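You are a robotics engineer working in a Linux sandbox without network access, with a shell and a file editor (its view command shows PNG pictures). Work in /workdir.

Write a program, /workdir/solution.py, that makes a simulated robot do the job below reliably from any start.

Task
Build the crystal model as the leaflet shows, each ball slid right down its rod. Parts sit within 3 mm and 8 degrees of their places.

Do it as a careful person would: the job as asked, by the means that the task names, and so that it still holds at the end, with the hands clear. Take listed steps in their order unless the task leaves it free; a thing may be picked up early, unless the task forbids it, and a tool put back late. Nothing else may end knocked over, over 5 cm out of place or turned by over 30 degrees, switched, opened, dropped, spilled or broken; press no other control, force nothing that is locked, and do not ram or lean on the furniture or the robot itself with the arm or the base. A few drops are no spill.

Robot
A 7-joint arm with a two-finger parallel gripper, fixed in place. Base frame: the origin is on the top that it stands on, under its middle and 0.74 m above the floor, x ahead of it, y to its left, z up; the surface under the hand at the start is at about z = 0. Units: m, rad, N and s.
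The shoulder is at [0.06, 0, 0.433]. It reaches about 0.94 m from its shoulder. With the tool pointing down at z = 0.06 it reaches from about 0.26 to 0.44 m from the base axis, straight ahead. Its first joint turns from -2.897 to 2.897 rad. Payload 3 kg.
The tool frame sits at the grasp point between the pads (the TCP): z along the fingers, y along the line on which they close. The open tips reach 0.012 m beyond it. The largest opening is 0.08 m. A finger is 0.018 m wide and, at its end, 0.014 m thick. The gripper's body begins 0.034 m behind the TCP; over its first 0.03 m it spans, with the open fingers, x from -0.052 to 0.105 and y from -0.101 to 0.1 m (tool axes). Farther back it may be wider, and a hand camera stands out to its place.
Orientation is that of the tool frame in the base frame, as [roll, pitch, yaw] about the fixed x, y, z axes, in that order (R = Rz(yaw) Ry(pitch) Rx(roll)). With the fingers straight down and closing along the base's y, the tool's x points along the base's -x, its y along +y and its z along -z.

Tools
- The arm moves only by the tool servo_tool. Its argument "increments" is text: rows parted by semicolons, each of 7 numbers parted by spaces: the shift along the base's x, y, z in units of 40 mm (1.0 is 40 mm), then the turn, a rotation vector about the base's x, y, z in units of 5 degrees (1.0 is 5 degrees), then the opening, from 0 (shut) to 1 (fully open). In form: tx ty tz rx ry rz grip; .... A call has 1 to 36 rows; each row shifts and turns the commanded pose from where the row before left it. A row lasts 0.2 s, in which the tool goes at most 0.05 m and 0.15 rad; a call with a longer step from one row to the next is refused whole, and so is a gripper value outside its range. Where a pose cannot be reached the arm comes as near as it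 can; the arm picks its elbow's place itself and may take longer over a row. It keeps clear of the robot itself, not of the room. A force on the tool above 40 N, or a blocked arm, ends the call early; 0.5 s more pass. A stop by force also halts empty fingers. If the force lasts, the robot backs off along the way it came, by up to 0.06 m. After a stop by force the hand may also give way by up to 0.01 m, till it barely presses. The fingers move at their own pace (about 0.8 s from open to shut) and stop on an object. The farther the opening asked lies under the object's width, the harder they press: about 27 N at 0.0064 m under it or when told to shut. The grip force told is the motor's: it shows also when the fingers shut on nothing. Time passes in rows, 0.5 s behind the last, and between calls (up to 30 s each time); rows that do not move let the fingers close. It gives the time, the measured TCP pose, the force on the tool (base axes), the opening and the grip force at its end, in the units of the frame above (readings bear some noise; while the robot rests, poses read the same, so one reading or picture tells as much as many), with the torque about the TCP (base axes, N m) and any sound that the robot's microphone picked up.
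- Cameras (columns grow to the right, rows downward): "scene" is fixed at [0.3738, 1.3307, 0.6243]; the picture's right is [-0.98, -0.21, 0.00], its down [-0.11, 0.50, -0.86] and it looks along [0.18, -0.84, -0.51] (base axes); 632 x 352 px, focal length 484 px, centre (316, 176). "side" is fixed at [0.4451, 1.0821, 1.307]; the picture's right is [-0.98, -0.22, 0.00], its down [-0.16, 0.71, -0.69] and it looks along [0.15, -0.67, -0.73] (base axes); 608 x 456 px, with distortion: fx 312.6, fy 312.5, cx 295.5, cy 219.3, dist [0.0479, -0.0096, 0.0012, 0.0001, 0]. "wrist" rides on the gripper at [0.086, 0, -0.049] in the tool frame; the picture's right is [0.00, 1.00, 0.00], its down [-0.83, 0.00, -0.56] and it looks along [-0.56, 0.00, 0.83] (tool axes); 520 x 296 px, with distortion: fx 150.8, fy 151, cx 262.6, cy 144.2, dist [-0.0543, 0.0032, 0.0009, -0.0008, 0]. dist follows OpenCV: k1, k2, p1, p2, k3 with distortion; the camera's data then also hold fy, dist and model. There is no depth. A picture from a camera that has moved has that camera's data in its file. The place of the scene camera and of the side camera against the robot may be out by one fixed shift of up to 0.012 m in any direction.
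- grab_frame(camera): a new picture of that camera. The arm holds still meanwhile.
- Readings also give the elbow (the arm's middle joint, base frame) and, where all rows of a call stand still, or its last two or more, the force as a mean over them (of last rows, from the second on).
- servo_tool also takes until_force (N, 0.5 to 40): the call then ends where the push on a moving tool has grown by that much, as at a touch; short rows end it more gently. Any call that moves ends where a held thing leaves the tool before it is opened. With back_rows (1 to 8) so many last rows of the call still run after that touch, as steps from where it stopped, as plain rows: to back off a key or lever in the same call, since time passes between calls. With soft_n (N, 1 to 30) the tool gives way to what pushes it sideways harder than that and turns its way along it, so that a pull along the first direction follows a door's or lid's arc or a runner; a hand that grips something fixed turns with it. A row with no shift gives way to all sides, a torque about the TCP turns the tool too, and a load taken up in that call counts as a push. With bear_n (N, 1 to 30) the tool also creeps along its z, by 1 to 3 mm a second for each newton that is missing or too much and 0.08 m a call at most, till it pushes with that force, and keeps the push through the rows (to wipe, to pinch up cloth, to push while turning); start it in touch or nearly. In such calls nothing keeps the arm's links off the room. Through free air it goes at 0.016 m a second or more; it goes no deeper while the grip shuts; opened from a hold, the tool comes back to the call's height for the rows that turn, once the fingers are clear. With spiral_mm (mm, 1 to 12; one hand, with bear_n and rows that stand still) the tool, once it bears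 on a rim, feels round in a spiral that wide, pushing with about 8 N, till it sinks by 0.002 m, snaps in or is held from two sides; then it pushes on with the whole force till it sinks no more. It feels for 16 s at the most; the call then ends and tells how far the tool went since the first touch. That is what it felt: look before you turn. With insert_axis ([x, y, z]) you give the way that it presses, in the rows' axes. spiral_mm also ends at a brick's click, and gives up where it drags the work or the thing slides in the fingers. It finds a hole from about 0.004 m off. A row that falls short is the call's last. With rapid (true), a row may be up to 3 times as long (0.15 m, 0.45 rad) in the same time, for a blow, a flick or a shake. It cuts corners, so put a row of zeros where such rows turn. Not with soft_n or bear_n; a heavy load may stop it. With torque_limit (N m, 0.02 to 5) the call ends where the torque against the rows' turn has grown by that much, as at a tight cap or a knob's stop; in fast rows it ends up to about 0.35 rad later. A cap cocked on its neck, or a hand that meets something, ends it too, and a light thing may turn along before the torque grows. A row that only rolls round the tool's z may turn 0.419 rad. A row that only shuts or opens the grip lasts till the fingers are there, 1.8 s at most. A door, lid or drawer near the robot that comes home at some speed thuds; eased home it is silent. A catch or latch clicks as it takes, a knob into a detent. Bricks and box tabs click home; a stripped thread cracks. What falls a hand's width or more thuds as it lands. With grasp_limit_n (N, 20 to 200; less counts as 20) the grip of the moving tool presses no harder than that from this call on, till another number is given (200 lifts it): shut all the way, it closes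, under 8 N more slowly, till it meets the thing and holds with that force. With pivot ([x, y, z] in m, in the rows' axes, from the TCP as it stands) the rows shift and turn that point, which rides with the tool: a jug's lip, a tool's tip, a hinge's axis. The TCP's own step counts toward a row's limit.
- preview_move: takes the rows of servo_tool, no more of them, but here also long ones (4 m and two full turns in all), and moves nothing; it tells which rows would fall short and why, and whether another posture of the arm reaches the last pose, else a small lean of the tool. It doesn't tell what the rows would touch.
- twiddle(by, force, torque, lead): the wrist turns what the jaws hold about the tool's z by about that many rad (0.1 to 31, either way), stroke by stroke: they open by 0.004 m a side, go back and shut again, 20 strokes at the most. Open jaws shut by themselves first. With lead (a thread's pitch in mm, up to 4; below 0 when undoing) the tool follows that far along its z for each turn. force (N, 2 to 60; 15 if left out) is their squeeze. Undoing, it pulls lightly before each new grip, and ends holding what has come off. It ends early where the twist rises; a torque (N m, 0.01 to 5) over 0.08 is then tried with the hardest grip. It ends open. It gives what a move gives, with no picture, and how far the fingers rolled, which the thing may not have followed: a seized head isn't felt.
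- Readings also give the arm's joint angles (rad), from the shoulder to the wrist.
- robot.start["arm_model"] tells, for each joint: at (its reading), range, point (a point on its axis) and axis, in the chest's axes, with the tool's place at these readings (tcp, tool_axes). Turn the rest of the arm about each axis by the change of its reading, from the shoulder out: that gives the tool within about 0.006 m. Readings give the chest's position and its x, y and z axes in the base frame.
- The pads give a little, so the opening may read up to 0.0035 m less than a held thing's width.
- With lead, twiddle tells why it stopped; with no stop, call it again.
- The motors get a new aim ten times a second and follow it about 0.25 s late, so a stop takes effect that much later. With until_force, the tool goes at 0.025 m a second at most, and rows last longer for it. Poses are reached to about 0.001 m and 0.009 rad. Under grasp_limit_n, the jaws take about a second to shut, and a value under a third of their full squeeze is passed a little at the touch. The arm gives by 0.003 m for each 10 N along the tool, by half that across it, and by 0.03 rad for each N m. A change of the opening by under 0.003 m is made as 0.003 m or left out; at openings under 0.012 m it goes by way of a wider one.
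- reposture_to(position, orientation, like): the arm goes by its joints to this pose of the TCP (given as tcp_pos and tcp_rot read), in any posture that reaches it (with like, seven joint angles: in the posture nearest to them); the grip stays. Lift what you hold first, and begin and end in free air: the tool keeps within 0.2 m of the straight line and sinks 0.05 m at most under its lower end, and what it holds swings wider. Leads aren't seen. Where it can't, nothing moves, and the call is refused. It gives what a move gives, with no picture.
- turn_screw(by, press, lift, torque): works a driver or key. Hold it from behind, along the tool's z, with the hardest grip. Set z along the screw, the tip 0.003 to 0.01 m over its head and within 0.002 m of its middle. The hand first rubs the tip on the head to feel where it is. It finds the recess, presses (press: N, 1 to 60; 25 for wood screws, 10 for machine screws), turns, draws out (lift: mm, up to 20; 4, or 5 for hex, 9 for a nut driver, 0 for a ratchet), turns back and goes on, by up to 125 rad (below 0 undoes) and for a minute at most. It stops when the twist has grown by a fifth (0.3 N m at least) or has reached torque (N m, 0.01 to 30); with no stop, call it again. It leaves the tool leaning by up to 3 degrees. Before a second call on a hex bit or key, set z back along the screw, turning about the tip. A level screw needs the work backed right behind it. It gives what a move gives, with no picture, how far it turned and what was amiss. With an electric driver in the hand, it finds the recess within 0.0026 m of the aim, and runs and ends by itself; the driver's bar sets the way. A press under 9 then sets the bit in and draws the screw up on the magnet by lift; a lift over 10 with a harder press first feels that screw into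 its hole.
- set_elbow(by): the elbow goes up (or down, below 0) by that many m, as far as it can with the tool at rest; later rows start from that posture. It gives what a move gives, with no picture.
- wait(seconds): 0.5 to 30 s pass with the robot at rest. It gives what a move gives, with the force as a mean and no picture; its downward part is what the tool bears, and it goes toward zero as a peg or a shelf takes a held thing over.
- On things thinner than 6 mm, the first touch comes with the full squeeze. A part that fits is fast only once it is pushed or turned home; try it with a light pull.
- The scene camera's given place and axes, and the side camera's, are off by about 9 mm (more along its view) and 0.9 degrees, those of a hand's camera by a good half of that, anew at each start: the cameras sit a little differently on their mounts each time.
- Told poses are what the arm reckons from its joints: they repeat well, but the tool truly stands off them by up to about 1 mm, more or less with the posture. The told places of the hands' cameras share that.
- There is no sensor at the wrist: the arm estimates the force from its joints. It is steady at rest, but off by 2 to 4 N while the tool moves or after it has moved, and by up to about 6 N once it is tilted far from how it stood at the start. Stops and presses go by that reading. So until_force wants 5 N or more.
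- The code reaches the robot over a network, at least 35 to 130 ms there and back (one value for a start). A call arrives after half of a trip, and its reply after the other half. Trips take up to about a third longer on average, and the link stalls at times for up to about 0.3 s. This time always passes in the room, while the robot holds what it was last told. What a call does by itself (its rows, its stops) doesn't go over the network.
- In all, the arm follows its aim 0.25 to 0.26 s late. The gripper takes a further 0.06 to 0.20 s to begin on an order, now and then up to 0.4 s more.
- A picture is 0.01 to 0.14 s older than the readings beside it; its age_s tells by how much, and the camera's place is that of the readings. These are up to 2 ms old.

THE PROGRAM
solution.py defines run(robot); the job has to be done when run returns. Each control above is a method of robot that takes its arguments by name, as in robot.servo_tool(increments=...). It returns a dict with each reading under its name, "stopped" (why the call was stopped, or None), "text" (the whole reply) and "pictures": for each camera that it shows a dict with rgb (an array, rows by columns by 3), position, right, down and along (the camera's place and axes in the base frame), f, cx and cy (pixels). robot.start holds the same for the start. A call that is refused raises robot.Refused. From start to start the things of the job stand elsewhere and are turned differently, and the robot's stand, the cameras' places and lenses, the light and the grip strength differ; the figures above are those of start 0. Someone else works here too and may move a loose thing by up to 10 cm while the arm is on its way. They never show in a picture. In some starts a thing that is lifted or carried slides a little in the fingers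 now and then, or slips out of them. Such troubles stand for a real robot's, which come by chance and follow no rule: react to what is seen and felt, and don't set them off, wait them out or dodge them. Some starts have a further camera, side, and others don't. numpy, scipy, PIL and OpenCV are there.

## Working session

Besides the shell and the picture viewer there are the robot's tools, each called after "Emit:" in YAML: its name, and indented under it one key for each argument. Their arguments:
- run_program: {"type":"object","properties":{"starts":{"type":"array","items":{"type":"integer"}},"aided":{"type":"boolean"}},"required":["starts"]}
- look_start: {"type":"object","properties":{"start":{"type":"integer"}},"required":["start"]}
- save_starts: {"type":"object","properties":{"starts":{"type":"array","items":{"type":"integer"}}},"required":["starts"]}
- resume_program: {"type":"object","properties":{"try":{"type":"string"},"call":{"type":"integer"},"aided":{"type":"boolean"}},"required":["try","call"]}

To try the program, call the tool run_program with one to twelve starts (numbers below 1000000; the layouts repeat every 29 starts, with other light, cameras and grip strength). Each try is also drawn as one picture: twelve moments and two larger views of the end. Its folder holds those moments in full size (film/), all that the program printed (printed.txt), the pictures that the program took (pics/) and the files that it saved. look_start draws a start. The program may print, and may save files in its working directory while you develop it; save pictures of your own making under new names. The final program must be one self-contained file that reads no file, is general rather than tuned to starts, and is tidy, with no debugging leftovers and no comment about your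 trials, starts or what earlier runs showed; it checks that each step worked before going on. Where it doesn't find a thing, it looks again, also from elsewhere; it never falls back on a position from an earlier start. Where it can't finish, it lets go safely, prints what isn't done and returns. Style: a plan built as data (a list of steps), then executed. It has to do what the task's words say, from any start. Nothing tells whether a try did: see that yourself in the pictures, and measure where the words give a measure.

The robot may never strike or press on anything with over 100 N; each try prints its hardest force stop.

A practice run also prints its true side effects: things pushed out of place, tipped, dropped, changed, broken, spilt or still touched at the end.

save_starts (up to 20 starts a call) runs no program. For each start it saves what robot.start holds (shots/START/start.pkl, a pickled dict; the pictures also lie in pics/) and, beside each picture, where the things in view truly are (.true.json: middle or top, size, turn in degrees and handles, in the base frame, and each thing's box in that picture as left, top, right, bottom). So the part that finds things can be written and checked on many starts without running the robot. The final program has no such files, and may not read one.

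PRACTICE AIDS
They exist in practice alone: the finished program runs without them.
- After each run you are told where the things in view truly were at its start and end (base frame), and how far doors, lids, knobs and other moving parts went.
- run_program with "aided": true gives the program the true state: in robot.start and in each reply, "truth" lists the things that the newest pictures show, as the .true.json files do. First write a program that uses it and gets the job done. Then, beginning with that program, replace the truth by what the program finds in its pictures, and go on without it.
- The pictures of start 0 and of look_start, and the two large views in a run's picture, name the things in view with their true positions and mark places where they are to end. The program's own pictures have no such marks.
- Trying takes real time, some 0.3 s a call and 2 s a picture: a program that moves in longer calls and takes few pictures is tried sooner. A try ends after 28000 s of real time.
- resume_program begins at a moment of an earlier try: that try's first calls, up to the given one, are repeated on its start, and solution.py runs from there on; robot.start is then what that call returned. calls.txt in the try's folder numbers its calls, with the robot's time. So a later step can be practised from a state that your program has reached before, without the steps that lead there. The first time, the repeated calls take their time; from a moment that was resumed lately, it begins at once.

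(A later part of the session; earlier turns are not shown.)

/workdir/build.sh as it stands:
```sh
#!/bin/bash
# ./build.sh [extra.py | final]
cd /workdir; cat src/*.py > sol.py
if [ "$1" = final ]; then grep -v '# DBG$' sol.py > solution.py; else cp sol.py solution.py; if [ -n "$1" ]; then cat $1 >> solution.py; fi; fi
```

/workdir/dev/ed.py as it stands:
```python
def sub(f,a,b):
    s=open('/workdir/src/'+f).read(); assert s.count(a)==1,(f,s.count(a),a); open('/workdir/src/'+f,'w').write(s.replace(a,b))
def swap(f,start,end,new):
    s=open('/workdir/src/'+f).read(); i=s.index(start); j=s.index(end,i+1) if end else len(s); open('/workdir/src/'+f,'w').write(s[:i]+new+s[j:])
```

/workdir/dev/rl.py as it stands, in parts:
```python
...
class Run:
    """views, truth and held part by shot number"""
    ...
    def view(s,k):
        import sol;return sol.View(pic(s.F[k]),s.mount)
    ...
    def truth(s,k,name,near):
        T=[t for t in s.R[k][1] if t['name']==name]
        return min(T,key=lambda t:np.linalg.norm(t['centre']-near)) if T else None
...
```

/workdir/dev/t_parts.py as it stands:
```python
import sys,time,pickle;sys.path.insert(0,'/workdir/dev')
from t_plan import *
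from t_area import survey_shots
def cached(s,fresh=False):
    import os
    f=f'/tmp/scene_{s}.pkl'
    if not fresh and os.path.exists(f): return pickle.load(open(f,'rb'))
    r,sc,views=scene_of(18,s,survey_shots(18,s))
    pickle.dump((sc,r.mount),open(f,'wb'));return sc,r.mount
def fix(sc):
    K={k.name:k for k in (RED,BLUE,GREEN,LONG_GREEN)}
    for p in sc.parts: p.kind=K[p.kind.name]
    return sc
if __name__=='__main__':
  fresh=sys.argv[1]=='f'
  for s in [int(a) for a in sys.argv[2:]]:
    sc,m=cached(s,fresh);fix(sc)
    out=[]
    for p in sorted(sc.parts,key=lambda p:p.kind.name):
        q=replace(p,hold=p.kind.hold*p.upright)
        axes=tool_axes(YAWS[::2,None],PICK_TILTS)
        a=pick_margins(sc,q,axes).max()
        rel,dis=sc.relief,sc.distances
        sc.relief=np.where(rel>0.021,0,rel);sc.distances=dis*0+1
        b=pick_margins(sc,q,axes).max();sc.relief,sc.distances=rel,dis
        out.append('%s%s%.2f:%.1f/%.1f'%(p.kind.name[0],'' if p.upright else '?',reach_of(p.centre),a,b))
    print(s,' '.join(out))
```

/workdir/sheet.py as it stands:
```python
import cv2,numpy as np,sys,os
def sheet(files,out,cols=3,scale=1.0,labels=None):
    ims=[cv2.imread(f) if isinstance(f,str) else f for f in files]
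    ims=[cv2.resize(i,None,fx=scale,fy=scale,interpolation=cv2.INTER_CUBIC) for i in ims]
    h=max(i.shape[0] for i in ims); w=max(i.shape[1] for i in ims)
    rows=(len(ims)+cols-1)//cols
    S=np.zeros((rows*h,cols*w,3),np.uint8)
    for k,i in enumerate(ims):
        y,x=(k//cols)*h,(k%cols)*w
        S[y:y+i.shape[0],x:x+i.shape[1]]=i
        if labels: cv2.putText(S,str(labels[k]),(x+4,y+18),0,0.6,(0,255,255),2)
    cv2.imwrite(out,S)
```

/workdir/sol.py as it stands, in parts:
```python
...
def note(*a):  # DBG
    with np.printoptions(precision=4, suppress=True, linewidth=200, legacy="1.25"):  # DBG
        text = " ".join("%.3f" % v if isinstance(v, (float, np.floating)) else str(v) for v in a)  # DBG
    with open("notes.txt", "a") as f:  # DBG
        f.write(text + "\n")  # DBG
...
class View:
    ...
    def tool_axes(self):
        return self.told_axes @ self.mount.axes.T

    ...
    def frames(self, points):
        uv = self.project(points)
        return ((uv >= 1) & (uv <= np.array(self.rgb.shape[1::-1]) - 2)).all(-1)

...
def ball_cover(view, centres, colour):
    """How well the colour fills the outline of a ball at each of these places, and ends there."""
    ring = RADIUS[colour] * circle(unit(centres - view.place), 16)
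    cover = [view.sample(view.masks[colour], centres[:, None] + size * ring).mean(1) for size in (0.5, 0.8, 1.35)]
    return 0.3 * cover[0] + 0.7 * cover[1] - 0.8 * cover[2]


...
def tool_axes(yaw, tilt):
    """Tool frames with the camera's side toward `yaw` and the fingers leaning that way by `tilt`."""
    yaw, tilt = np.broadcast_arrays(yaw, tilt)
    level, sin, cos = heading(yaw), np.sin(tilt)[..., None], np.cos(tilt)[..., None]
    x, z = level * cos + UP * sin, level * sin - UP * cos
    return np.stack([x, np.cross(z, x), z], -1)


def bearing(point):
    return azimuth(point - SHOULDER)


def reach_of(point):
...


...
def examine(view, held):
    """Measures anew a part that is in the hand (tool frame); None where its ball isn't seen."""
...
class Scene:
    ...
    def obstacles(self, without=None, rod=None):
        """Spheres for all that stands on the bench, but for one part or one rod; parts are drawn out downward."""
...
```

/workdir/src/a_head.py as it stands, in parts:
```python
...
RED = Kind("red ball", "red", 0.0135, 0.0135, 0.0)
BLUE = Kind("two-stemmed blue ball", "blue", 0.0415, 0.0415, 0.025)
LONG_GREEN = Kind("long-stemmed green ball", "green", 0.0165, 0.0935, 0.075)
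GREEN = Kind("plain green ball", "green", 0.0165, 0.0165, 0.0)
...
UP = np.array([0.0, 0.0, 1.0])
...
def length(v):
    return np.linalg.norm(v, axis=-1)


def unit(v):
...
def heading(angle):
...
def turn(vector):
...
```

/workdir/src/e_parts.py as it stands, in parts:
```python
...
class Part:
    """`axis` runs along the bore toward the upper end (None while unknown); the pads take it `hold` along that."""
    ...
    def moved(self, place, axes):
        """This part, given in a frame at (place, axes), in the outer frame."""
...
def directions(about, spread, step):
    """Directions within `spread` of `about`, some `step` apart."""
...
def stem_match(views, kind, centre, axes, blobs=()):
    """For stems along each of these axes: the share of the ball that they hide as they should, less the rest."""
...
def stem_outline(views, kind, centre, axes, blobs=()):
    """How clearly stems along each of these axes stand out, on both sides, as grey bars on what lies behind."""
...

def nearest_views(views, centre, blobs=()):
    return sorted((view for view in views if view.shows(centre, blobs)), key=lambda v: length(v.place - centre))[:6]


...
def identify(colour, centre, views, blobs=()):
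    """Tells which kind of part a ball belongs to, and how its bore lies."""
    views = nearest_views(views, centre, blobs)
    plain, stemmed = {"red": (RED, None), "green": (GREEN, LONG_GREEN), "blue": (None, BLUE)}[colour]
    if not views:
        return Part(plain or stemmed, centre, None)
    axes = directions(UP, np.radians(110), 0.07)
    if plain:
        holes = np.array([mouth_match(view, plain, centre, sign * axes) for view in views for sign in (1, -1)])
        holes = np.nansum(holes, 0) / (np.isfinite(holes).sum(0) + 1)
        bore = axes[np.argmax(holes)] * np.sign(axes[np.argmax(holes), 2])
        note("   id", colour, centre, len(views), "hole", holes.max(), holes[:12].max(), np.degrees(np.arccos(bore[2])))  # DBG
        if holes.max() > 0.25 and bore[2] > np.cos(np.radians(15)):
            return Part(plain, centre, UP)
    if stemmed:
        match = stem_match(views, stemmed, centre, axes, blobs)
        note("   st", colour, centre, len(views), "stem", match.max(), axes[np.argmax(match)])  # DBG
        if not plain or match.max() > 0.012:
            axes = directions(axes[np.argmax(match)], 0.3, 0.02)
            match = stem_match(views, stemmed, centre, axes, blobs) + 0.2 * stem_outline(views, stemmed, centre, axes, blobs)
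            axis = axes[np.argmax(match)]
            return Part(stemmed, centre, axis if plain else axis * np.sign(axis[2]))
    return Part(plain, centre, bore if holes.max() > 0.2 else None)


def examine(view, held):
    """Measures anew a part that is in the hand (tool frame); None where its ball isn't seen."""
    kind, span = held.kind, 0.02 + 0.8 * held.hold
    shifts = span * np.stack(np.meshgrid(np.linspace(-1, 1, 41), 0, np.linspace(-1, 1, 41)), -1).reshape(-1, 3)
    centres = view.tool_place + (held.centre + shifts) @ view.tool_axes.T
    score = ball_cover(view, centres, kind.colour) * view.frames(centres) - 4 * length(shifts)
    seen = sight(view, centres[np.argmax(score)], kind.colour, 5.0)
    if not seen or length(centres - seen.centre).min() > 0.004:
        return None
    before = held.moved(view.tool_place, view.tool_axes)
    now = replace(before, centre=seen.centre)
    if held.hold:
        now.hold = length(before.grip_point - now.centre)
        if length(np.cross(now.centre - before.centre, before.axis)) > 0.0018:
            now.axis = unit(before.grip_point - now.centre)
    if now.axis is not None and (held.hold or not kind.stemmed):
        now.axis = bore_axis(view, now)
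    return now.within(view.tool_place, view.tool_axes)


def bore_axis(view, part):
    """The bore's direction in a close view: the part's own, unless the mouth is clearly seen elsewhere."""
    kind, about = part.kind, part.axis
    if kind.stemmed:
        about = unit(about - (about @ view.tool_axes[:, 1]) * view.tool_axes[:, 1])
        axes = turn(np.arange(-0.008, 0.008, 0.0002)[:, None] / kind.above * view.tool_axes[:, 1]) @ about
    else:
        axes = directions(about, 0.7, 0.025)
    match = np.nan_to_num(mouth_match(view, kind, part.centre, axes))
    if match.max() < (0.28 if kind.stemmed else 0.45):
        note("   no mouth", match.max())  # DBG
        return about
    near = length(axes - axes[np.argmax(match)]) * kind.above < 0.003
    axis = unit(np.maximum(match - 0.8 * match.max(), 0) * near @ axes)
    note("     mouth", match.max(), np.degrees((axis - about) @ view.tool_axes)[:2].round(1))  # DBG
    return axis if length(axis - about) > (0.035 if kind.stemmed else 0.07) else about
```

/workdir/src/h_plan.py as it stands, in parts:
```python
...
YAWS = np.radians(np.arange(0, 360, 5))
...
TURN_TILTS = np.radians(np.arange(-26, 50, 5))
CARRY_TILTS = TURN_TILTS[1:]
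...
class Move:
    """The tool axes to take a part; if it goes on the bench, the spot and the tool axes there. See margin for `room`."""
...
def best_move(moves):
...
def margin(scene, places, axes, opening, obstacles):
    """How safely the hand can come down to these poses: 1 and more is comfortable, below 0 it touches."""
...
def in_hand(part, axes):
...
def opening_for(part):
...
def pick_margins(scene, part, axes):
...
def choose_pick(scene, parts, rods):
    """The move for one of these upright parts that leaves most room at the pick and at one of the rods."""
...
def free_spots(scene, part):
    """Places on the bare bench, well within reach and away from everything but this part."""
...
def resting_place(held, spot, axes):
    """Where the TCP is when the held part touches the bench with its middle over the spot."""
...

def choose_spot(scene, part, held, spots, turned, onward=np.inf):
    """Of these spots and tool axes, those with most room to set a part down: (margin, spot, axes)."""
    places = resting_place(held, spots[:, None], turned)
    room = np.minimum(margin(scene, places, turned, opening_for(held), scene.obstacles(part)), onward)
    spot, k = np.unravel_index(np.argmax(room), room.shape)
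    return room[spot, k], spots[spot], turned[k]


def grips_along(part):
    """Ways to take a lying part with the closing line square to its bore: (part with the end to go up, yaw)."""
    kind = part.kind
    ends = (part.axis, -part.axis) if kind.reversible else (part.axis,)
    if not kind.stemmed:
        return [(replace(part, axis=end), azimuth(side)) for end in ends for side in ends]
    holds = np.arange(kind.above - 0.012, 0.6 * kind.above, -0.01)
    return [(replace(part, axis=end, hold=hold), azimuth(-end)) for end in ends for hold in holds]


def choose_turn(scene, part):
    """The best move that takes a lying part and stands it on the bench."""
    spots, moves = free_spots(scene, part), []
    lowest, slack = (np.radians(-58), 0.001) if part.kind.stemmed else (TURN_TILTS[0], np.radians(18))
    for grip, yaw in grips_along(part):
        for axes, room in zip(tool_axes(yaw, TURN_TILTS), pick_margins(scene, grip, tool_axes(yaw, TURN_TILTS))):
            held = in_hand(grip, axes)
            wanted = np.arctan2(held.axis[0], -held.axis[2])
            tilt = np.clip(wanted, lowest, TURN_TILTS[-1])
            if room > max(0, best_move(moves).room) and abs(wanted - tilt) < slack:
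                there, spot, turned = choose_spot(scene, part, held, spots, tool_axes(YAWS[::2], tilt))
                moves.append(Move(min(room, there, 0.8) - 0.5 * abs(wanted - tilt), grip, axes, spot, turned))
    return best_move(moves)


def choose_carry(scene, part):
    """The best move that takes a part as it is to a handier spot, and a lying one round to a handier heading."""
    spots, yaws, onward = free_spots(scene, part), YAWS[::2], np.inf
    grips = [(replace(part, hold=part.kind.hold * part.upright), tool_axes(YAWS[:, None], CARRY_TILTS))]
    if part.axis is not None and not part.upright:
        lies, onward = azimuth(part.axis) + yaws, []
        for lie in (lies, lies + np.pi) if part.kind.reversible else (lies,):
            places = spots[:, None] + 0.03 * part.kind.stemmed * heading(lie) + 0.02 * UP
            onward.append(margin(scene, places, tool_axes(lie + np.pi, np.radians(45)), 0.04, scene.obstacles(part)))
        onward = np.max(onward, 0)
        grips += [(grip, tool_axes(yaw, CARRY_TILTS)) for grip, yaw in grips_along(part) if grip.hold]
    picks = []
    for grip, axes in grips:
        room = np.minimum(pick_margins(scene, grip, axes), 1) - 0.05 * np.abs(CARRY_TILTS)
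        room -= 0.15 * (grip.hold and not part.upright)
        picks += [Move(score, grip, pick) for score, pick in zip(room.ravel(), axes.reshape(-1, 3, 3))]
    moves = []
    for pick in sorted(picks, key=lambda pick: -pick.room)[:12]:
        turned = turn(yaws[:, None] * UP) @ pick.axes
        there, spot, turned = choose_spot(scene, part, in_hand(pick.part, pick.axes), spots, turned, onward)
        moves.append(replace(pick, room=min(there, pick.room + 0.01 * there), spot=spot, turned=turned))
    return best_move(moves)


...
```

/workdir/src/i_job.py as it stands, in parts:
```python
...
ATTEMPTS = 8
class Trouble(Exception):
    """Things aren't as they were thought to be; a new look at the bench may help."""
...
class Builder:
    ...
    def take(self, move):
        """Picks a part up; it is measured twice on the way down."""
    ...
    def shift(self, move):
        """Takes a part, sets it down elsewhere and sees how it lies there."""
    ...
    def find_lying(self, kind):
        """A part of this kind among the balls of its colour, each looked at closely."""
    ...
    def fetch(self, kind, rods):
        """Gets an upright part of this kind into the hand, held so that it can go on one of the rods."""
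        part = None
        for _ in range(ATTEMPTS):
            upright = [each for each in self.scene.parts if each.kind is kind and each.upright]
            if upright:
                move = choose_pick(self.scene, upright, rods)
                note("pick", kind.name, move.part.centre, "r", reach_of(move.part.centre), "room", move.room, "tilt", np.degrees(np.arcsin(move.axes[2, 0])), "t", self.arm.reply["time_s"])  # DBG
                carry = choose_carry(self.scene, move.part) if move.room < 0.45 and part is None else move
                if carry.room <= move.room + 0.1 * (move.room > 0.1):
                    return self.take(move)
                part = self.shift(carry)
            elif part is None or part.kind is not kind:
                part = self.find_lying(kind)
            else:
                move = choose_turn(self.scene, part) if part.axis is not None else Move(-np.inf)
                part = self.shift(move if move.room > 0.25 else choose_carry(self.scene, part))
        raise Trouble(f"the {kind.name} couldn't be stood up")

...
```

```bash
cd /workdir && cat > /tmp/e1.py <<'E'
import sys;sys.path.insert(0,'/workdir/dev')
from ed import *
# identify
swap('e_parts.py','''    if stemmed:
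        match = stem_match(views, stemmed, centre, axes, blobs)''','''    return Part(plain, centre, bore if holes.max() > 0.2 else None)''','''    if stemmed:
        match = stem_signs(views, stemmed, centre, axes, blobs)
        note("   st", colour, centre, len(views), "stem", match.max(), axes[np.argmax(match)])  # DBG
        if not plain or match.max() > 0.16:
            axes = directions(axes[np.argmax(match)], 0.2, 0.02)
            axis = axes[np.argmax(stem_signs(views, stemmed, centre, axes, blobs))]
            return Part(stemmed, centre, axis if plain else axis * np.sign(axis[2]))
''')
sub('e_parts.py','''def nearest_views(''','''def stem_signs(views, kind, centre, axes, blobs):
    return 3 * stem_match(views, kind, centre, axes, blobs) + stem_outline(views, kind, centre, axes, blobs)


def nearest_views(''')
# examine
sub('e_parts.py','''    kind, span = held.kind, 0.02 + 0.8 * held.hold
    shifts = span * np.stack(np.meshgrid(np.linspace(-1, 1, 41), 0, np.linspace(-1, 1, 41)), -1).reshape(-1, 3)
    centres = view.tool_place + (held.centre + shifts) @ view.tool_axes.T
    score = ball_cover(view, centres, kind.colour) * view.frames(centres) - 4 * length(shifts)
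''','''    kind, steps = held.kind, (0.02 + 0.8 * held.hold) * np.linspace(-1, 1, 41)
    shifts = np.stack(np.meshgrid(steps, steps[16:25] if held.hold else 0, steps), -1).reshape(-1, 3)
    centres = view.tool_place + (held.centre + shifts) @ view.tool_axes.T
    score = ball_cover(view, centres, kind.colour) * view.frames(centres) - 4 * length(shifts * [1, 2, 1])
''')
sub('e_parts.py','''        about = unit(about - (about @ view.tool_axes[:, 1]) * view.tool_axes[:, 1])
        axes = turn(np.arange(-0.008, 0.008, 0.0002)[:, None] / kind.above * view.tool_axes[:, 1]) @ about
''','''        closing = view.tool_axes[:, 1]
        if abs((part.centre - view.tool_place) @ closing) < 0.003:
            about = unit(about - (about @ closing) * closing)
        axes = turn(np.arange(-0.008, 0.008, 0.0002)[:, None] / kind.above * closing) @ about
''')
sub('a_head.py','0.0165, 0.0935, 0.075)','0.0165, 0.0935, 0.07)')
# planner
swap('h_plan.py','def choose_spot(','def grips_along(','''def spot_margins(scene, part, held, spots, turned):
    """Margins to set a part down on each of these spots with each of these tool axes."""
    return margin(scene, resting_place(held, spots[:, None], turned), turned, opening_for(held), scene.obstacles(part))


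def choose_spot(scene, part, held, spots, turned, onward=np.inf):
    """Of these spots and tool axes, those with most room to set a part down: (margin, spot, axes)."""
    room = np.minimum(spot_margins(scene, part, held, spots, turned), onward)
    spot, k = np.unravel_index(np.argmax(room), room.shape)
    return room[spot, k], spots[spot], turned[k]


''')
swap('h_plan.py','def choose_turn(','    picks = []','''def turn_moves(scene, part, spots):
    """Moves that stand a lying part on the bench; their room is that for setting it down."""
    lowest, slack = (np.radians(-58), 0.001) if part.kind.stemmed else (TURN_TILTS[0], np.radians(18))
    for grip, yaw in grips_along(part):
        for axes in tool_axes(yaw, TURN_TILTS):
            held = in_hand(grip, axes)
            wanted = np.arctan2(held.axis[0], -held.axis[2])
            tilt = np.clip(wanted, lowest, TURN_TILTS[-1])
            if abs(wanted - tilt) < slack:
                room, spot, turned = choose_spot(scene, part, held, spots, tool_axes(YAWS[::2], tilt))
                yield Move(min(room, 0.8) - 0.5 * abs(wanted - tilt), grip, axes, spot, turned)


def choose_shift(scene, part):
    """The best move for a part that isn't upright: to stand it up, or else to lay it where that can be done."""
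    if part.axis is None:
        return choose_carry(scene, part)
    spots = free_spots(scene, part)
    turns = [move for move in turn_moves(scene, part, spots) if move.room > -0.2]
    best = best_move(replace(move, room=min(move.room, pick_margins(scene, move.part, move.axes))) for move in turns)
    if best.room > 0.3:
        return best
    spins, onward = turn(YAWS[::2, None] * UP), np.full((len(spots), len(YAWS[::2])), -1.0)
    for move in turns:
        room = spot_margins(scene, part, in_hand(move.part, move.axes), spots, spins @ move.axes)
        onward = np.maximum(onward, np.minimum(room, move.room + 0.1 * room))
    carry = choose_carry(scene, part, onward)
    return carry if carry.room > best.room + 0.15 else best


def choose_carry(scene, part, onward=np.inf):
    """The best move that takes a part as it is to a handier spot; `onward` is the room there for the next move."""
    spots, yaws = free_spots(scene, part), YAWS[::2]
    grips = [(replace(part, hold=part.kind.hold * part.upright), tool_axes(YAWS[:, None], CARRY_TILTS))]
    if part.axis is not None and not part.upright:
        grips += [(grip, tool_axes(yaw, CARRY_TILTS)) for grip, yaw in grips_along(part) if grip.hold]
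''')
swap('i_job.py','        part = None\n        for _ in range(ATTEMPTS):','        raise Trouble(f"the {kind.name} couldn','''        lying, carried = None, False
        for _ in range(ATTEMPTS):
            upright = [part for part in self.scene.parts if part.kind is kind and part.upright]
            if upright:
                move = choose_pick(self.scene, upright, rods)
                note("pick", kind.name, move.part.centre, "r", reach_of(move.part.centre), "room", move.room, "tilt", np.degrees(np.arcsin(move.axes[2, 0])), "t", self.arm.reply["time_s"])  # DBG
                carry = choose_carry(self.scene, move.part) if move.room < 0.45 and not carried else move
                if carry.room <= move.room + 0.1 * (move.room > 0.1):
                    return self.take(move)
                lying, carried = self.shift(carry), True
            elif lying is None or lying.kind is not kind:
                lying = self.find_lying(kind)
            else:
                lying = self.shift(choose_shift(self.scene, lying))
''')
E
python3 /tmp/e1.py && ./build.sh && cat > dev/t_turn.py <<'E'
import sys;sys.path.insert(0,'/workdir/dev')
from t_parts import *
rng=np.random.default_rng(1)
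for s in [int(a) for a in sys.argv[1:]]:
    sc,m=cached(s);fix(sc)
    for kind in (RED,GREEN,BLUE,LONG_GREEN):
        out=[];t=time.time();calls=0
        for k in range(4):
            ok=(sc.room>0.03)&(reach_of(sc.chart.points)>0.56)&(reach_of(sc.chart.points)<0.72)&(np.abs(bearing(sc.chart.points)-bearing(sc.base_place))<0.5)
            c=sc.chart.points[ok][rng.integers(ok.sum())]+kind.radius*UP;a=heading(rng.uniform(0,6.28))
            a=unit(a+{RED:0.17,GREEN:0.17,BLUE:0.16,LONG_GREEN:-0.125}[kind]*UP)
            p=Part(kind,c,a);log=''
            for n in range(3):
                mv=choose_shift(sc,p);calls+=1
                if mv.room<-0.6: log+='X%.1f'%mv.room;break
                t1,t2=np.degrees(np.arcsin([mv.axes[2,0],mv.turned[2,0]]))
                if abs(t1-t2)>5: log+='T%.1f(%d>%d)'%(mv.room,t1,t2);break
                log+='c%.1f '%mv.room
                h=in_hand(mv.part,mv.axes);p=replace(h.moved(resting_place(h,mv.spot,mv.turned),mv.turned),hold=0.0)
            out.append(log)
        print(s,kind.name[:3],' | '.join(out),'%.1fs'%((time.time()-t)/calls),flush=True)
E
(python3 dev/t_turn.py 0 4 13 14 > /tmp/t1.txt 2>&1 &) ; time python3 dev/t_turn.py 24 17 11 20; cat /tmp/t1.txt
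```

```text
24 red c0.9 T0.7(-26>49) | c0.9 T0.7(-26>49) | c0.9 T0.7(-26>49) | T0.7(-21>49) 1.6s
24 pla c0.9 T0.8(-26>49) | c0.9 T0.8(-26>49) | T0.4(-16>49) | c0.9 T0.8(-26>49) 1.5s
24 two c0.8 T0.8(24>-56) | c1.0 T0.8(24>-56) | T0.8(24>-56) | T0.7(24>-56) 1.9s
24 lon c0.0 T0.8(44>-53) | c-0.2 c0.8 T0.8(44>-53) | c-0.3 T0.8(44>-53) | c0.9 T0.8(44>-53) 2.1s
17 red c0.9 T0.8(49>-26) | c0.4 T0.7(-26>49) | c0.8 T0.7(-26>49) | T0.7(-26>49) 2.0s
17 pla T0.7(-21>49) | c0.9 T0.8(-26>49) | T0.6(-16>49) | c0.9 T0.8(-26>49) 1.4s
17 two c1.0 T0.8(24>-56) | c1.0 T0.8(24>-56) | c1.0 T0.8(24>-56) | T0.8(24>-56) 1.9s
17 lon c0.9 T0.8(44>-53) | c0.6 T0.7(44>-53) | c0.9 T0.8(44>-53) | c0.9 T0.8(44>-53) 2.0s
11 red T0.7(-21>49) | T0.7(-21>49) | c0.9 T0.7(-26>49) | c0.9 T0.7(-26>49) 2.1s
11 pla c0.9 T0.8(-26>49) | T0.7(-16>49) | c0.8 T0.8(-26>49) | T0.7(-21>49) 2.1s
11 two c1.0 T0.8(24>-56) | c-0.3 T0.8(24>-56) | c1.0 T0.8(24>-56) | c-0.5 T0.8(24>-56) 3.2s
11 lon c0.9 T0.8(44>-53) | c-0.2 T0.4(44>-53) | c0.9 T0.8(44>-53) | c0.9 T0.8(44>-53) 2.9s
20 red T0.7(-16>49) | c0.9 T0.7(-26>49) | T0.7(-21>49) | T0.7(-21>49) 1.7s
20 pla c0.9 T0.8(-26>49) | c0.9 T0.8(-26>49) | c0.9 T0.8(-26>49) | c0.3 T0.8(-26>49) 2.5s
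20 two c0.3 T0.8(24>-56) | T0.8(44>-55) | c0.5 T0.8(24>-56) | T0.7(24>-56) 2.5s
20 lon c-0.3 c0.9 T0.8(44>-53) | c0.1 T0.5(44>-53) | c-0.2 c0.9 T0.8(44>-53) | c-0.3 c-0.0 T0.6(44>-53) 3.6s
0 red c0.9 T0.7(-26>49) | c0.9 T0.7(-26>49) | c0.1 T0.7(-21>49) | c-0.2 T0.7(-26>49) 2.6s
0 pla c0.9 T0.8(-26>49) | c0.9 T0.8(-26>49) | c0.9 T0.8(-26>49) | c0.9 T0.8(-26>49) 2.3s
0 two c-0.4 T0.8(24>-56) | c1.0 T0.8(24>-56) | c1.0 T0.8(24>-56) | T0.7(24>-56) 2.6s
0 lon c-0.1 T0.3(44>-53) | c-0.2 c0.8 T0.8(44>-53) | c-0.2 T-0.2(44>-53) | c-0.2 T-0.2(44>-53) 3.3s
4 red T0.7(-16>49) | c-0.4 T0.7(-21>49) | c0.9 T0.7(-26>49) | c0.9 T0.7(-26>49) 2.5s
4 pla c0.9 T0.8(-26>49) | T0.7(-21>49) | c0.9 T0.8(-26>49) | c0.9 T0.8(-26>49) 2.5s
4 two c1.0 T0.8(24>-56) | c1.0 T0.8(24>-56) | c1.0 T0.8(24>-56) | T0.8(24>-56) 3.0s
4 lon c-0.1 T-0.1(44>-53) | c0.3 c0.8 T0.8(44>-53) | c-0.1 T0.0(44>-53) | c0.5 T0.5(44>-53) 3.8s
13 red T0.7(-21>49) | c0.9 T0.7(-26>49) | c0.9 T0.7(-26>49) | c0.9 T0.7(-26>49) 2.6s
13 pla T0.7(-16>49) | c0.9 T0.8(-26>49) | c0.9 T0.8(-26>49) | c-0.1 T0.8(-26>49) 2.3s
13 two c1.0 T0.8(24>-56) | c1.0 T0.8(24>-56) | T0.8(24>-56) | c0.7 T0.8(24>-56) 3.5s
real	4m21.145s
user	4m16.348s
sys	0m0.863s
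```

```bash
cd /workdir && ./build.sh && time python3 dev/smoke.py 19:0 30; tail -5 /tmp/sm/notes.txt | cut -c1-200; cat > /tmp/t.py <<'E'
import sys;sys.path.insert(0,'/workdir/dev')
from rl import *
from sol import *
import os;os.chdir('/tmp/sm')
r=Run(19,0)
for k in (78,79,80,84,85,86):
    v=r.view(k);h=r.held(k);n=examine(v,h)
    if n is None: print(k,None);continue
    p=n.moved(v.tool_place,v.tool_axes);t=r.truth(k,p.kind.name,p.centre)
    print(k,n.centre*1000,n.hold,np.degrees(np.arccos(p.axis[2])),t['tilt'],(p.centre+0.0385*p.axis-t['centre'])*1000)
E
python3 /tmp/t.py
```

```text
smoke ok
   base [-0.2055 -0.0158 -0.0695] 0.838
    over [-0.0015 -0.0003  3.0012]
    in [ -0.0015  -0.0003 -12.498 ] [0. 0. 0.] 
     mouth 0.963 [-0.8  1. ]
   held [-0.1155  0.1575  4.6522] moved [-0.0298 -0.      0.0816] lean [0.1 0.1]  # 30
78 [-1.89666830e+01  1.63896053e-02  7.47978423e+01] 0.07465950787369592 0.13450203306751085 0 [ 0.85701675 -0.1895764   0.89930751]
79 [-1.89403674e+01  3.57226150e-02  7.47243869e+01] 0.07458174108135288 0.13873213049427444 0 [ 0.56555926 -0.46926248  0.57832744]
80 [-18.72684209   0.31696412  74.55156262] 0.07436086970752652 0.11288415762841666 0 [ 0.78936931 -0.37384893  0.48059393]
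84 [-3.45111643e-02 -1.60022821e+01  1.02474202e+02] 0.10093457886552668 20.209841976808942 20 [ 1.46838538 -1.11664389 -0.76360599]
85 [  0.21785135 -15.7210004  101.73021215] 0.10015520156401399 17.881184656147173 20 [ 0.87555141 -0.79624558  0.63413754]
86 [ -0.36642683 -15.69073695 102.64600741] 0.1010546889645619 19.87431704315301 19 [ 1.55558588  0.8805798  -0.92494981]
real	0m17.423s
user	0m16.974s
sys	0m0.288s
```

Emit:
run_program:
  starts: [0,14,24,11,13,17]
  aided: true

```text
start 0: the program ran to its end; ended at 765 s after 487 calls; force stops 0; side effects: none; picture: runs/021_start0/film.png
truly, at the start (base frame, m): crystal model base middle [0.557, 0.416, 0.088], turned 162.0 degrees; long-stemmed green ball middle [0.795, 0.175, 0.063], turned 129.0 degrees; plain green ball middle [0.846, 0.216, 0.025], turned 129.0 degrees; long-stemmed green ball middle [0.758, 0.22, 0.063], turned 129.0 degrees; plain green ball middle [0.81, 0.262, 0.025], turned 129.0 degrees; long-stemmed green ball middle [0.722, 0.266, 0.063], turned 129.0 degrees; plain green ball middle [0.774, 0.307, 0.025], turned 129.0 degrees; long-stemmed green ball middle [0.686, 0.311, 0.063], turned 129.0 degrees; plain green ball middle [0.738, 0.352, 0.025], turned 129.0 degrees; red ball middle [0.457, 0.547, 0.021], turned 135.0 degrees; red ball middle [0.375, 0.629, 0.021], turned 135.0 degrees; red ball middle [0.259, 0.7, 0.013], turned 29.0 degrees; red ball middle [0.504, 0.593, 0.021], turned 135.0 degrees; red ball middle [0.463, 0.634, 0.021], turned 135.0 degrees; red ball middle [0.422, 0.675, 0.021], turned 135.0 degrees; two-stemmed blue ball middle [0.416, 0.588, 0.05], turned 135.0 degrees
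truly, at the end (base frame, m): crystal model base middle [0.557, 0.416, 0.088], turned 162.0 degrees; long-stemmed green ball middle [0.592, 0.347, 0.076], turned -35.0 degrees; plain green ball middle [0.626, 0.451, 0.148], turned 85.0 degrees; long-stemmed green ball middle [0.488, 0.381, 0.076], turned -174.0 degrees; plain green ball middle [0.522, 0.486, 0.148], turned 97.0 degrees; long-stemmed green ball middle [0.627, 0.451, 0.076], turned 123.0 degrees; plain green ball middle [0.488, 0.381, 0.148], turned 140.0 degrees; long-stemmed green ball middle [0.522, 0.485, 0.076], turned 134.0 degrees; plain green ball middle [0.592, 0.346, 0.148], turned 83.0 degrees; red ball middle [0.574, 0.468, 0.093], turned 77.0 degrees; red ball middle [0.609, 0.4, 0.093], turned -13.0 degrees; red ball middle [0.54, 0.365, 0.093], turned -47.0 degrees; red ball middle [0.505, 0.433, 0.093], turned 114.0 degrees; red ball middle [0.557, 0.417, 0.038], turned 119.0 degrees; red ball middle [0.557, 0.417, 0.147], turned 127.0 degrees; two-stemmed blue ball middle [0.558, 0.417, 0.093], turned 120.0 degrees
Trouble: the plain green ball has slipped out.
The model is built.

start 14: the program ran to its end; ended at 721 s after 463 calls; force stops 0; side effects: none; picture: runs/021_start14/film.png
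truly, at the start (base frame, m): crystal model base middle [0.474, 0.454, 0.088], turned -51.0 degrees; long-stemmed green ball middle [0.729, 0.26, 0.063], turned 132.0 degrees; plain green ball middle [0.79, 0.282, 0.025], turned -158.0 degrees; long-stemmed green ball middle [0.69, 0.303, 0.063], turned 132.0 degrees; plain green ball middle [0.739, 0.347, 0.025], turned 132.0 degrees; long-stemmed green ball middle [0.651, 0.346, 0.063], turned 132.0 degrees; long-stemmed green ball middle [0.612, 0.389, 0.063], turned 132.0 degrees; plain green ball middle [0.661, 0.433, 0.025], turned 132.0 degrees; red ball middle [0.364, 0.61, 0.021], turned 9.0 degrees; red ball middle [0.305, 0.699, 0.021], turned 135.0 degrees; red ball middle [0.169, 0.734, 0.013], turned -125.0 degrees; red ball middle [0.433, 0.664, 0.021], turned 135.0 degrees; red ball middle [0.392, 0.705, 0.021], turned 135.0 degrees; red ball middle [0.199, 0.788, 0.013], turned -135.0 degrees; two-stemmed blue ball middle [0.346, 0.658, 0.05], turned 135.0 degrees; crystal model leaflet middle [0.258, 0.333, 0.133], turned 126.0 degrees
truly, at the end (base frame, m): crystal model base middle [0.474, 0.454, 0.088], turned -51.0 degrees; long-stemmed green ball middle [0.467, 0.377, 0.076], turned 146.0 degrees; plain green ball middle [0.482, 0.531, 0.148], turned 148.0 degrees; long-stemmed green ball middle [0.551, 0.447, 0.076], turned 180.0 degrees; plain green ball middle [0.397, 0.462, 0.148], turned 129.0 degrees; long-stemmed green ball middle [0.482, 0.532, 0.076], turned -92.0 degrees; plain green ball middle [0.551, 0.447, 0.148], turned -173.0 degrees; long-stemmed green ball middle [0.397, 0.461, 0.076], turned -66.0 degrees; plain green ball middle [0.467, 0.377, 0.148], turned 114.0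 degrees; red ball middle [0.431, 0.419, 0.093], turned -3.0 degrees; red ball middle [0.439, 0.497, 0.093], turned 37.0 degrees; red ball middle [0.517, 0.489, 0.093], turned -133.0 degrees; red ball middle [0.474, 0.454, 0.038], turned 130.0 degrees; red ball middle [0.474, 0.454, 0.147], turned 125.0 degrees; red ball middle [0.509, 0.411, 0.093], turned -146.0 degrees; two-stemmed blue ball middle [0.474, 0.454, 0.093], turned 116.0 degrees
truly, parts that move: white sample mailer front wall turns from 90 (shut) to 0 (open) degrees: 0 at the start, 0 to 0 on the way, 0 at the end; white sample mailer back wall turns from 90 (shut) to 0 (open) degrees: -0 at the start, -0 to -0 on the way, -0 at the end; white sample mailer left inner wall turns from 90 (shut) to 0 (open) degrees: -0 at the start, -0 to -0 on the way, -0 at the end; white sample mailer left outer wall turns from 90 (shut) to 0 (open) degrees: -0 at the start, -0 to -0 on the way, -0 at the end; white sample mailer left front ear turns from 90 (shut) to 0 (open) degrees: -0 at the start, -0 to -0 on the way, -0 at the end; white sample mailer lid turns from 90 (shut) to 0 (open) degrees: -0 at the start, -0 to -0 on the way, -0 at the end
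Trouble: the parts have been moved.
The model is built.

start 24: the program ran to its end; ended at 1008 s after 632 calls; force stops 0; side effects: none; picture: runs/021_start24/film.png
truly, at the start (base frame, m): crystal model base middle [0.705, 0.091, 0.088], turned -86.0 degrees; long-stemmed green ball middle [0.699, -0.264, 0.063], turned 90.0 degrees; plain green ball middle [0.765, -0.264, 0.025], turned 90.0 degrees; long-stemmed green ball middle [0.699, -0.206, 0.063], turned 90.0 degrees; plain green ball middle [0.765, -0.206, 0.025], turned 90.0 degrees; long-stemmed green ball middle [0.7, -0.148, 0.063], turned 90.0 degrees; plain green ball middle [0.766, -0.148, 0.025], turned 90.0 degrees; long-stemmed green ball middle [0.7, -0.09, 0.063], turned 90.0 degrees; plain green ball middle [0.768, -0.07, 0.025], turned -148.0 degrees; red ball middle [0.713, 0.26, 0.021], turned 92.0 degrees; red ball middle [0.71, 0.376, 0.021], turned 92.0 degrees; red ball middle [0.652, 0.519, 0.014], turned -102.0 degrees; red ball middle [0.779, 0.261, 0.021], turned 92.0 degrees; red ball middle [0.778, 0.319, 0.021], turned 92.0 degrees; red ball middle [0.752, 0.434, 0.021], turned -173.0 degrees; two-stemmed blue ball middle [0.712, 0.318, 0.05], turned 92.0 degrees
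truly, at the end (base frame, m): crystal model base middle [0.705, 0.091, 0.088], turned -86.0 degrees; long-stemmed green ball middle [0.654, 0.032, 0.076], turned 111.0 degrees; plain green ball middle [0.764, 0.041, 0.148], turned 152.0 degrees; long-stemmed green ball middle [0.764, 0.04, 0.076], turned 151.0 degrees; plain green ball middle [0.655, 0.032, 0.148], turned 102.0 degrees; long-stemmed green ball middle [0.755, 0.15, 0.076], turned -115.0 degrees; plain green ball middle [0.646, 0.142, 0.148], turned 117.0 degrees; long-stemmed green ball middle [0.646, 0.142, 0.076], turned -18.0 degrees; plain green ball middle [0.755, 0.15, 0.148], turned -4.0 degrees; red ball middle [0.651, 0.087, 0.093], turned 17.0 degrees; red ball middle [0.701, 0.146, 0.093], turned 57.0 degrees; red ball middle [0.71, 0.036, 0.093], turned 91.0 degrees; red ball middle [0.705, 0.091, 0.038], turned 91.0 degrees; red ball middle [0.706, 0.091, 0.147], turned 62.0 degrees; red ball middle [0.76, 0.095, 0.093], turned 6.0 degrees; two-stemmed blue ball middle [0.705, 0.091, 0.093], turned 82.0 degrees
Trouble: the way down was blocked.
Trouble: the long-stemmed green ball has slipped out.
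The model is built.

start 11: the program ran to its end; ended at 908 s after 569 calls; force stops 0; side effects: none; picture: runs/021_start11/film.png
truly, at the start (base frame, m): crystal model base middle [0.692, 0.005, 0.088], turned 95.0 degrees; long-stemmed green ball middle [0.697, -0.343, 0.063], turned 94.0 degrees; plain green ball middle [0.762, -0.339, 0.025], turned 94.0 degrees; long-stemmed green ball middle [0.692, -0.286, 0.063], turned 94.0 degrees; plain green ball middle [0.758, -0.281, 0.025], turned 94.0 degrees; long-stemmed green ball middle [0.688, -0.228, 0.063], turned 94.0 degrees; plain green ball middle [0.754, -0.223, 0.025], turned 94.0 degrees; long-stemmed green ball middle [0.684, -0.17, 0.063], turned 94.0 degrees; plain green ball middle [0.75, -0.165, 0.025], turned 94.0 degrees; red ball middle [0.71, 0.163, 0.021], turned 90.0 degrees; red ball middle [0.71, 0.279, 0.021], turned 90.0 degrees; red ball middle [0.66, 0.414, 0.013], turned -87.0 degrees; red ball middle [0.807, 0.103, 0.014], turned -21.0 degrees; red ball middle [0.776, 0.221, 0.021], turned 90.0 degrees; red ball middle [0.776, 0.279, 0.021], turned 90.0 degrees; two-stemmed blue ball middle [0.71, 0.221, 0.05], turned 90.0 degrees
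truly, at the end (base frame, m): crystal model base middle [0.692, 0.005, 0.088], turned 95.0 degrees; long-stemmed green ball middle [0.643, -0.055, 0.076], turned 113.0 degrees; plain green ball middle [0.633, 0.054, 0.148], turned 108.0 degrees; long-stemmed green ball middle [0.752, -0.045, 0.076], turned 158.0 degrees; plain green ball middle [0.643, -0.054, 0.148], turned 102.0 degrees; long-stemmed green ball middle [0.633, 0.054, 0.076], turned 107.0 degrees; plain green ball middle [0.752, -0.046, 0.148], turned 156.0 degrees; long-stemmed green ball middle [0.742, 0.064, 0.076], turned 94.0 degrees; plain green ball middle [0.742, 0.064, 0.148], turned -119.0 degrees; red ball middle [0.697, -0.05, 0.093], turned 148.0 degrees; red ball middle [0.688, 0.06, 0.093], turned 55.0 degrees; red ball middle [0.747, 0.01, 0.093], turned -159.0 degrees; red ball middle [0.637, 0.0, 0.093], turned 154.0 degrees; red ball middle [0.692, 0.005, 0.147], turned 45.0 degrees; red ball middle [0.693, 0.005, 0.038], turned 59.0 degrees; two-stemmed blue ball middle [0.692, 0.004, 0.093], turned 62.0 degrees
The model is built.

start 13: the program ran to its end; ended at 956 s after 568 calls; force stops 0; side effects: none; picture: runs/021_start13/film.png
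truly, at the start (base frame, m): crystal model base middle [0.47, 0.484, 0.088], turned -49.0 degrees; long-stemmed green ball middle [0.74, 0.264, 0.063], turned 135.0 degrees; plain green ball middle [0.829, 0.252, 0.017], turned -169.0 degrees; long-stemmed green ball middle [0.699, 0.305, 0.063], turned 135.0 degrees; plain green ball middle [0.746, 0.351, 0.025], turned 135.0 degrees; long-stemmed green ball middle [0.658, 0.346, 0.063], turned 135.0 degrees; plain green ball middle [0.705, 0.392, 0.025], turned 135.0 degrees; long-stemmed green ball middle [0.617, 0.387, 0.063], turned 135.0 degrees; plain green ball middle [0.664, 0.433, 0.025], turned 135.0 degrees; red ball middle [0.388, 0.59, 0.021], turned 173.0 degrees; red ball middle [0.323, 0.708, 0.021], turned -178.0 degrees; red ball middle [0.183, 0.761, 0.013], turned -159.0 degrees; red ball middle [0.46, 0.72, 0.013], turned 42.0 degrees; red ball middle [0.392, 0.705, 0.021], turned 135.0 degrees; red ball middle [0.309, 0.769, 0.021], turned 75.0 degrees; two-stemmed blue ball middle [0.358, 0.668, 0.05], turned -131.0 degrees
truly, at the end (base frame, m): crystal model base middle [0.47, 0.484, 0.088], turned -49.0 degrees; long-stemmed green ball middle [0.464, 0.406, 0.076], turned 153.0 degrees; plain green ball middle [0.475, 0.561, 0.148], turned -16.0 degrees; long-stemmed green ball middle [0.547, 0.479, 0.076], turned 64.0 degrees; plain green ball middle [0.392, 0.489, 0.148], turned 138.0 degrees; long-stemmed green ball middle [0.392, 0.488, 0.076], turned -168.0 degrees; plain green ball middle [0.465, 0.407, 0.148], turned 145.0 degrees; long-stemmed green ball middle [0.474, 0.561, 0.076], turned 144.0 degrees; plain green ball middle [0.547, 0.478, 0.148], turned -172.0 degrees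; red ball middle [0.433, 0.525, 0.093], turned 167.0 degrees; red ball middle [0.469, 0.484, 0.038], turned 169.0 degrees; red ball middle [0.506, 0.442, 0.093], turned -106.0 degrees; red ball middle [0.429, 0.448, 0.093], turned -157.0 degrees; red ball middle [0.469, 0.483, 0.147], turned 123.0 degrees; red ball middle [0.511, 0.52, 0.093], turned -67.0 degrees; two-stemmed blue ball middle [0.47, 0.483, 0.093], turned -147.0 degrees
Trouble: the red ball has slipped out.
The model is built.

start 17: the program ran to its end; ended at 605 s after 401 calls; force stops 0; side effects: none; picture: runs/021_start17/film.png
truly, at the start (base frame, m): crystal model base middle [0.477, 0.47, 0.088], turned 75.0 degrees; long-stemmed green ball middle [0.734, 0.254, 0.063], turned 132.0 degrees; plain green ball middle [0.79, 0.28, 0.025], turned 45.0 degrees; long-stemmed green ball middle [0.695, 0.297, 0.063], turned 132.0 degrees; plain green ball middle [0.744, 0.341, 0.025], turned 132.0 degrees; long-stemmed green ball middle [0.656, 0.34, 0.063], turned 132.0 degrees; plain green ball middle [0.705, 0.384, 0.025], turned 132.0 degrees; long-stemmed green ball middle [0.617, 0.383, 0.063], turned 132.0 degrees; plain green ball middle [0.666, 0.427, 0.025], turned 132.0 degrees; red ball middle [0.387, 0.617, 0.021], turned 135.0 degrees; red ball middle [0.305, 0.699, 0.021], turned 135.0 degrees; red ball middle [0.218, 0.756, 0.013], turned -166.0 degrees; red ball middle [0.433, 0.664, 0.021], turned 135.0 degrees; red ball middle [0.392, 0.705, 0.021], turned 135.0 degrees; red ball middle [0.351, 0.746, 0.021], turned 135.0 degrees; two-stemmed blue ball middle [0.346, 0.658, 0.05], turned 135.0 degrees
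truly, at the end (base frame, m): crystal model base middle [0.477, 0.47, 0.088], turned 75.0 degrees; long-stemmed green ball middle [0.516, 0.402, 0.076], turned 153.0 degrees; plain green ball middle [0.438, 0.537, 0.148], turned 33.0 degrees; long-stemmed green ball middle [0.543, 0.508, 0.076], turned -141.0 degrees; plain green ball middle [0.409, 0.431, 0.148], turned 96.0 degrees; long-stemmed green ball middle [0.409, 0.431, 0.076], turned 143.0 degrees; plain green ball middle [0.516, 0.402, 0.148], turned 140.0 degrees; long-stemmed green ball middle [0.438, 0.537, 0.076], turned 137.0 degrees; plain green ball middle [0.544, 0.508, 0.148], turned -147.0 degrees; red ball middle [0.424, 0.484, 0.093], turned 178.0 degrees; red ball middle [0.491, 0.522, 0.093], turned 82.0 degrees; red ball middle [0.53, 0.456, 0.093], turned -123.0 degrees; red ball middle [0.476, 0.47, 0.038], turned 130.0 degrees; red ball middle [0.477, 0.47, 0.147], turned 73.0 degrees; red ball middle [0.462, 0.417, 0.093], turned -87.0 degrees; two-stemmed blue ball middle [0.476, 0.469, 0.093], turned 117.0 degrees
The model is built.
```

```bash
cd /workdir && cp -r src /tmp/src_021 && grep -B8 -A1 -e 'TROUBLE' runs/021_start14/notes.txt | cut -c1-240; echo; grep -B14 -A1 -e 'TROUBLE the way down' runs/021_start24/notes.txt | cut -c1-420; for s in 0 14 24 11 13 17; do echo == $s; grep -e DROP -e '^shift' -e survey -e RETRY -e ' met' -e STOP -e SOUND -e REFUSED -e 'route None' runs/021_start$s/notes.txt | cut -c1-160; done
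```

```text
    over [0.0566 0.1482 3.1203]
    in [ -0.0434   0.1482 -12.2797] [-0.9  0.3  1.8] 
     mouth 0.867 [-0.5  0.3]
   held [0.2366 0.6528 3.4689] moved [-0.0681  0.1009  0.0692] lean [ 0.  -0.1] true err [ 1.5 -0.3 -0.1] tilt 1 # 72
  seat None (array([ 0.6823, -0.1382, -0.6912]), 0.3, 0.953125) true err [ 0.5 -0.4 -0.2] tilt 0 # 73
pick long-stemmed green ball [0.7299 0.258  0.0245] r 0.718 room 3.015 tilt 15.000 t 424.400
   plate 16 0.374
   new blue [0.7431 0.1017 0.0227]
TROUBLE the parts have been moved None 0.041 429.600 # 74
   support [('g', 9.0), ('g', 9.0), ('g', 8.0), ('g', 7.8), ('g', 6.3), ('g', 6.2), ('g', 6.2), ('g', 6.0), ('r', 3.3)]

     mouth 0.862 [-0.7 -0.7]
   held [0.37   0.1564 4.0752] moved [ 0.7403  0.1228 -0.1802] lean [0.1 0.2] true err [0.9 0.3 0.4] tilt 0 # 54
   base [-0.0149  0.1767 -0.0205] 0.964
     mouth 0.827 [-0.9 -0.8]
   held [0.4463 0.1231 4.057 ] moved [ 0.0763 -0.0333 -0.0182] lean [0.1 0.2] true err [0.3 0.2 0.3] tilt 0 # 55
   base [-0.0397 -0.0955 -0.006 ] 0.953
    over [0.553  0.1914 3.4778]
    in [ -0.147   -0.2086 -11.7222] [-0.7 -0.3  0.2] 
     mouth 0.850 [-0.7 -0.5]
   held [0.5746 0.116  3.9691] moved [ 0.1283 -0.0071 -0.0879] lean [0.  0.2] true err [0.  0.6 0.8] tilt 0 # 56
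  seat None (array([ 0.0447, -0.5491, -0.2152]), 0.4, 0.953125) true err [ 0.3  0.5 -0.1] tilt 0 # 57
   id red [0.6524 0.519  0.015 ] 5 hole 0.255 -0.095 83.930
  inspect red ball [0.6524 0.519  0.015 ] [-0.7154  0.6906  0.1057] true err [ 0.4 -0.   1. ] tilt 100 # 62
shift red ball [0.6524 0.519  0.015 ] [-0.7154  0.6906  0.1057] 0.000 -0.366 [0.619  0.3689 0.    ] [-21. -21.]
TROUBLE the way down was blocked stopped in row 32: the force on the tool changed by as much as was asked; the commanded pose now lies on the row's line, as far along as the tool got 0.040 362.300 # 63
   support [('g', 8.2), ('g', 8.2), ('r', 7.8), ('g', 6.6), ('g', 6.6), ('g', 6.5), ('g', 6.4), ('g', 7.4), ('g', 6.3), ('r', 3.5)]
== 0
survey [-0.0014  0.0005  0.0063 -0.     -0.0042 -0.0074] [ 0.0006 -0.0007 -0.0003] lllltrrrprrrppp 2 # 13
shift red ball [0.2606 0.7004 0.0141] [0. 0. 1.] 0.000 0.896 [0.2592 0.5733 0.    ] [-21. -21.]
DROP plain green ball [0.7387 0.3502 0.0508] r 0.764 base 0.192
survey [-0.0014  0.0005  0.0063 -0.     -0.0042 -0.0074] [ 0.0007 -0.0007 -0.0002] pppp? 2 # 100
    in [ 0.1493  0.0107 -2.9186] [ 1.9 -0.5 -1.5] STOP
shift plain green ball [0.7325 0.283  0.0264] [-0.3582 -0.7469  0.5602] 0.000 0.800 [0.3872 0.4453 0.    ] [-26.      29.9305]
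== 14
survey [-0.0008 -0.0017  0.0008  0.0096  0.0033 -0.0046] [-0.0009  0.0008 -0.0002] tllllrrrr?r?rpppp 2 # 13
shift red ball [0.1704 0.7333 0.0135] [0. 0. 1.] 0.000 -0.234 [0.2068 0.642  0.    ] [-21. -21.]
survey [-0.0008 -0.0017  0.0008  0.0096  0.0033 -0.0046] [-0.0009  0.0008 -0.0005] llllpppp 2 # 85
== 24
survey [-0.0043 -0.0015 -0.0025  0.001   0.0048 -0.0009] [-0.001   0.0005  0.    ] tllllrrrprprppr? 2 # 13
shift red ball [0.7521 0.4341 0.0207] [0. 0. 1.] 0.000 0.606 [0.587  0.3369 0.    ] [-21. -21.]
shift red ball [0.6524 0.519  0.015 ] [-0.7154  0.6906  0.1057] 0.000 -0.366 [0.619  0.3689 0.    ] [-21. -21.]
survey [-0.0043 -0.0015 -0.0025  0.001   0.0048 -0.0009] [-0.001   0.0005 -0.0004] llllppr?pp 2 # 74
shift red ball [0.6525 0.5193 0.0149] None 0.000 -0.347 [0.587  0.4329 0.    ] [49. 49.]
shift red ball [0.586  0.4323 0.0146] [-0.9094  0.3672  0.1953] 0.000 0.874 [0.619  0.2729 0.    ] [-16. -16.]
shift red ball [0.6193 0.2729 0.0147] [0.9569 0.2037 0.2071] 0.000 0.730 [0.587  0.2409 0.    ] [-21.  49.]
DROP long-stemmed green ball [ 0.6215 -0.025   0.1655] r 0.562 base 0.143
survey [-0.0043 -0.0015 -0.0025  0.001   0.0048 -0.0009] [-0.001   0.0005 -0.0004] lpppp 2 # 140
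== 11
survey [-0.0013 -0.0027  0.0007  0.005   0.0054  0.0009] [ 0.0002  0.001  -0.0005] lllltrrpr?rrrppp 2 # 13
shift red ball [0.6605 0.4145 0.0139] [0.0473 0.0744 0.9961] 0.000 -0.157 [0.592  0.3525 0.    ] [-21. -21.]
shift red ball [0.8071 0.1032 0.0143] [-0.6874 -0.7084  0.1602] 0.000 0.363 [0.592  0.2245 0.    ] [14. 14.]
shift red ball [0.5928 0.2199 0.0141] None 0.000 1.019 [0.592  0.2885 0.    ] [-1. -1.]
shift red ball [0.5934 0.2889 0.0142] [-0.2469  0.9433  0.2219] 0.000 0.888 [0.624  0.2885 0.    ] [-1. -1.]
shift red ball [0.6213 0.2889 0.0143] [ 0.0124 -0.9846  0.1742] 0.000 0.724 [0.592  0.2885 0.    ] [-26.  49.]
== 13
survey [ 0.0021 -0.0004  0.0065 -0.0013 -0.0066 -0.0048] [ 0.0009 -0.0006 -0.0008] ltlllrprrrrrppp? 2 # 13
DROP red ball [0.3355 0.5305 0.1508] r 0.598 base 0.141
survey [ 0.0021 -0.0004  0.0065 -0.0013 -0.0066 -0.0048] [ 0.001  -0.0006 -0.0006] llllrprrprpp? 2 # 44
shift red ball [0.4594 0.7207 0.0135] [0. 0. 1.] 0.000 0.637 [0.2568 0.5725 0.    ] [29. 29.]
shift red ball [0.1828 0.7611 0.014 ] [0. 0. 1.] 0.000 -0.100 [0.1928 0.6365 0.    ] [-21. -21.]
shift plain green ball [0.8294 0.2522 0.0172] [-0.6577  0.7459  0.1056] 0.000 0.594 [0.2248 0.5405 0.    ] [44. 44.]
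shift plain green ball [0.2241 0.5304 0.0174] [0.9869 0.1066 0.1213] 0.000 0.730 [0.2248 0.5725 0.    ] [-26.  49.]
== 17
survey [ 0.0014  0.0034  0.0013 -0.0104  0.0053 -0.0024] [ 0.0001 -0.0011 -0.0009] lllltrrprrppr?rp 2 # 13
shift red ball [0.3528 0.7463 0.0214] [0. 0. 1.] 0.000 0.998 [0.2053 0.6258 0.    ] [-16. -16.]
    in [ 0.2696 -0.5587 -3.305 ] [-2.5 -2.1  1.3] STOP
```

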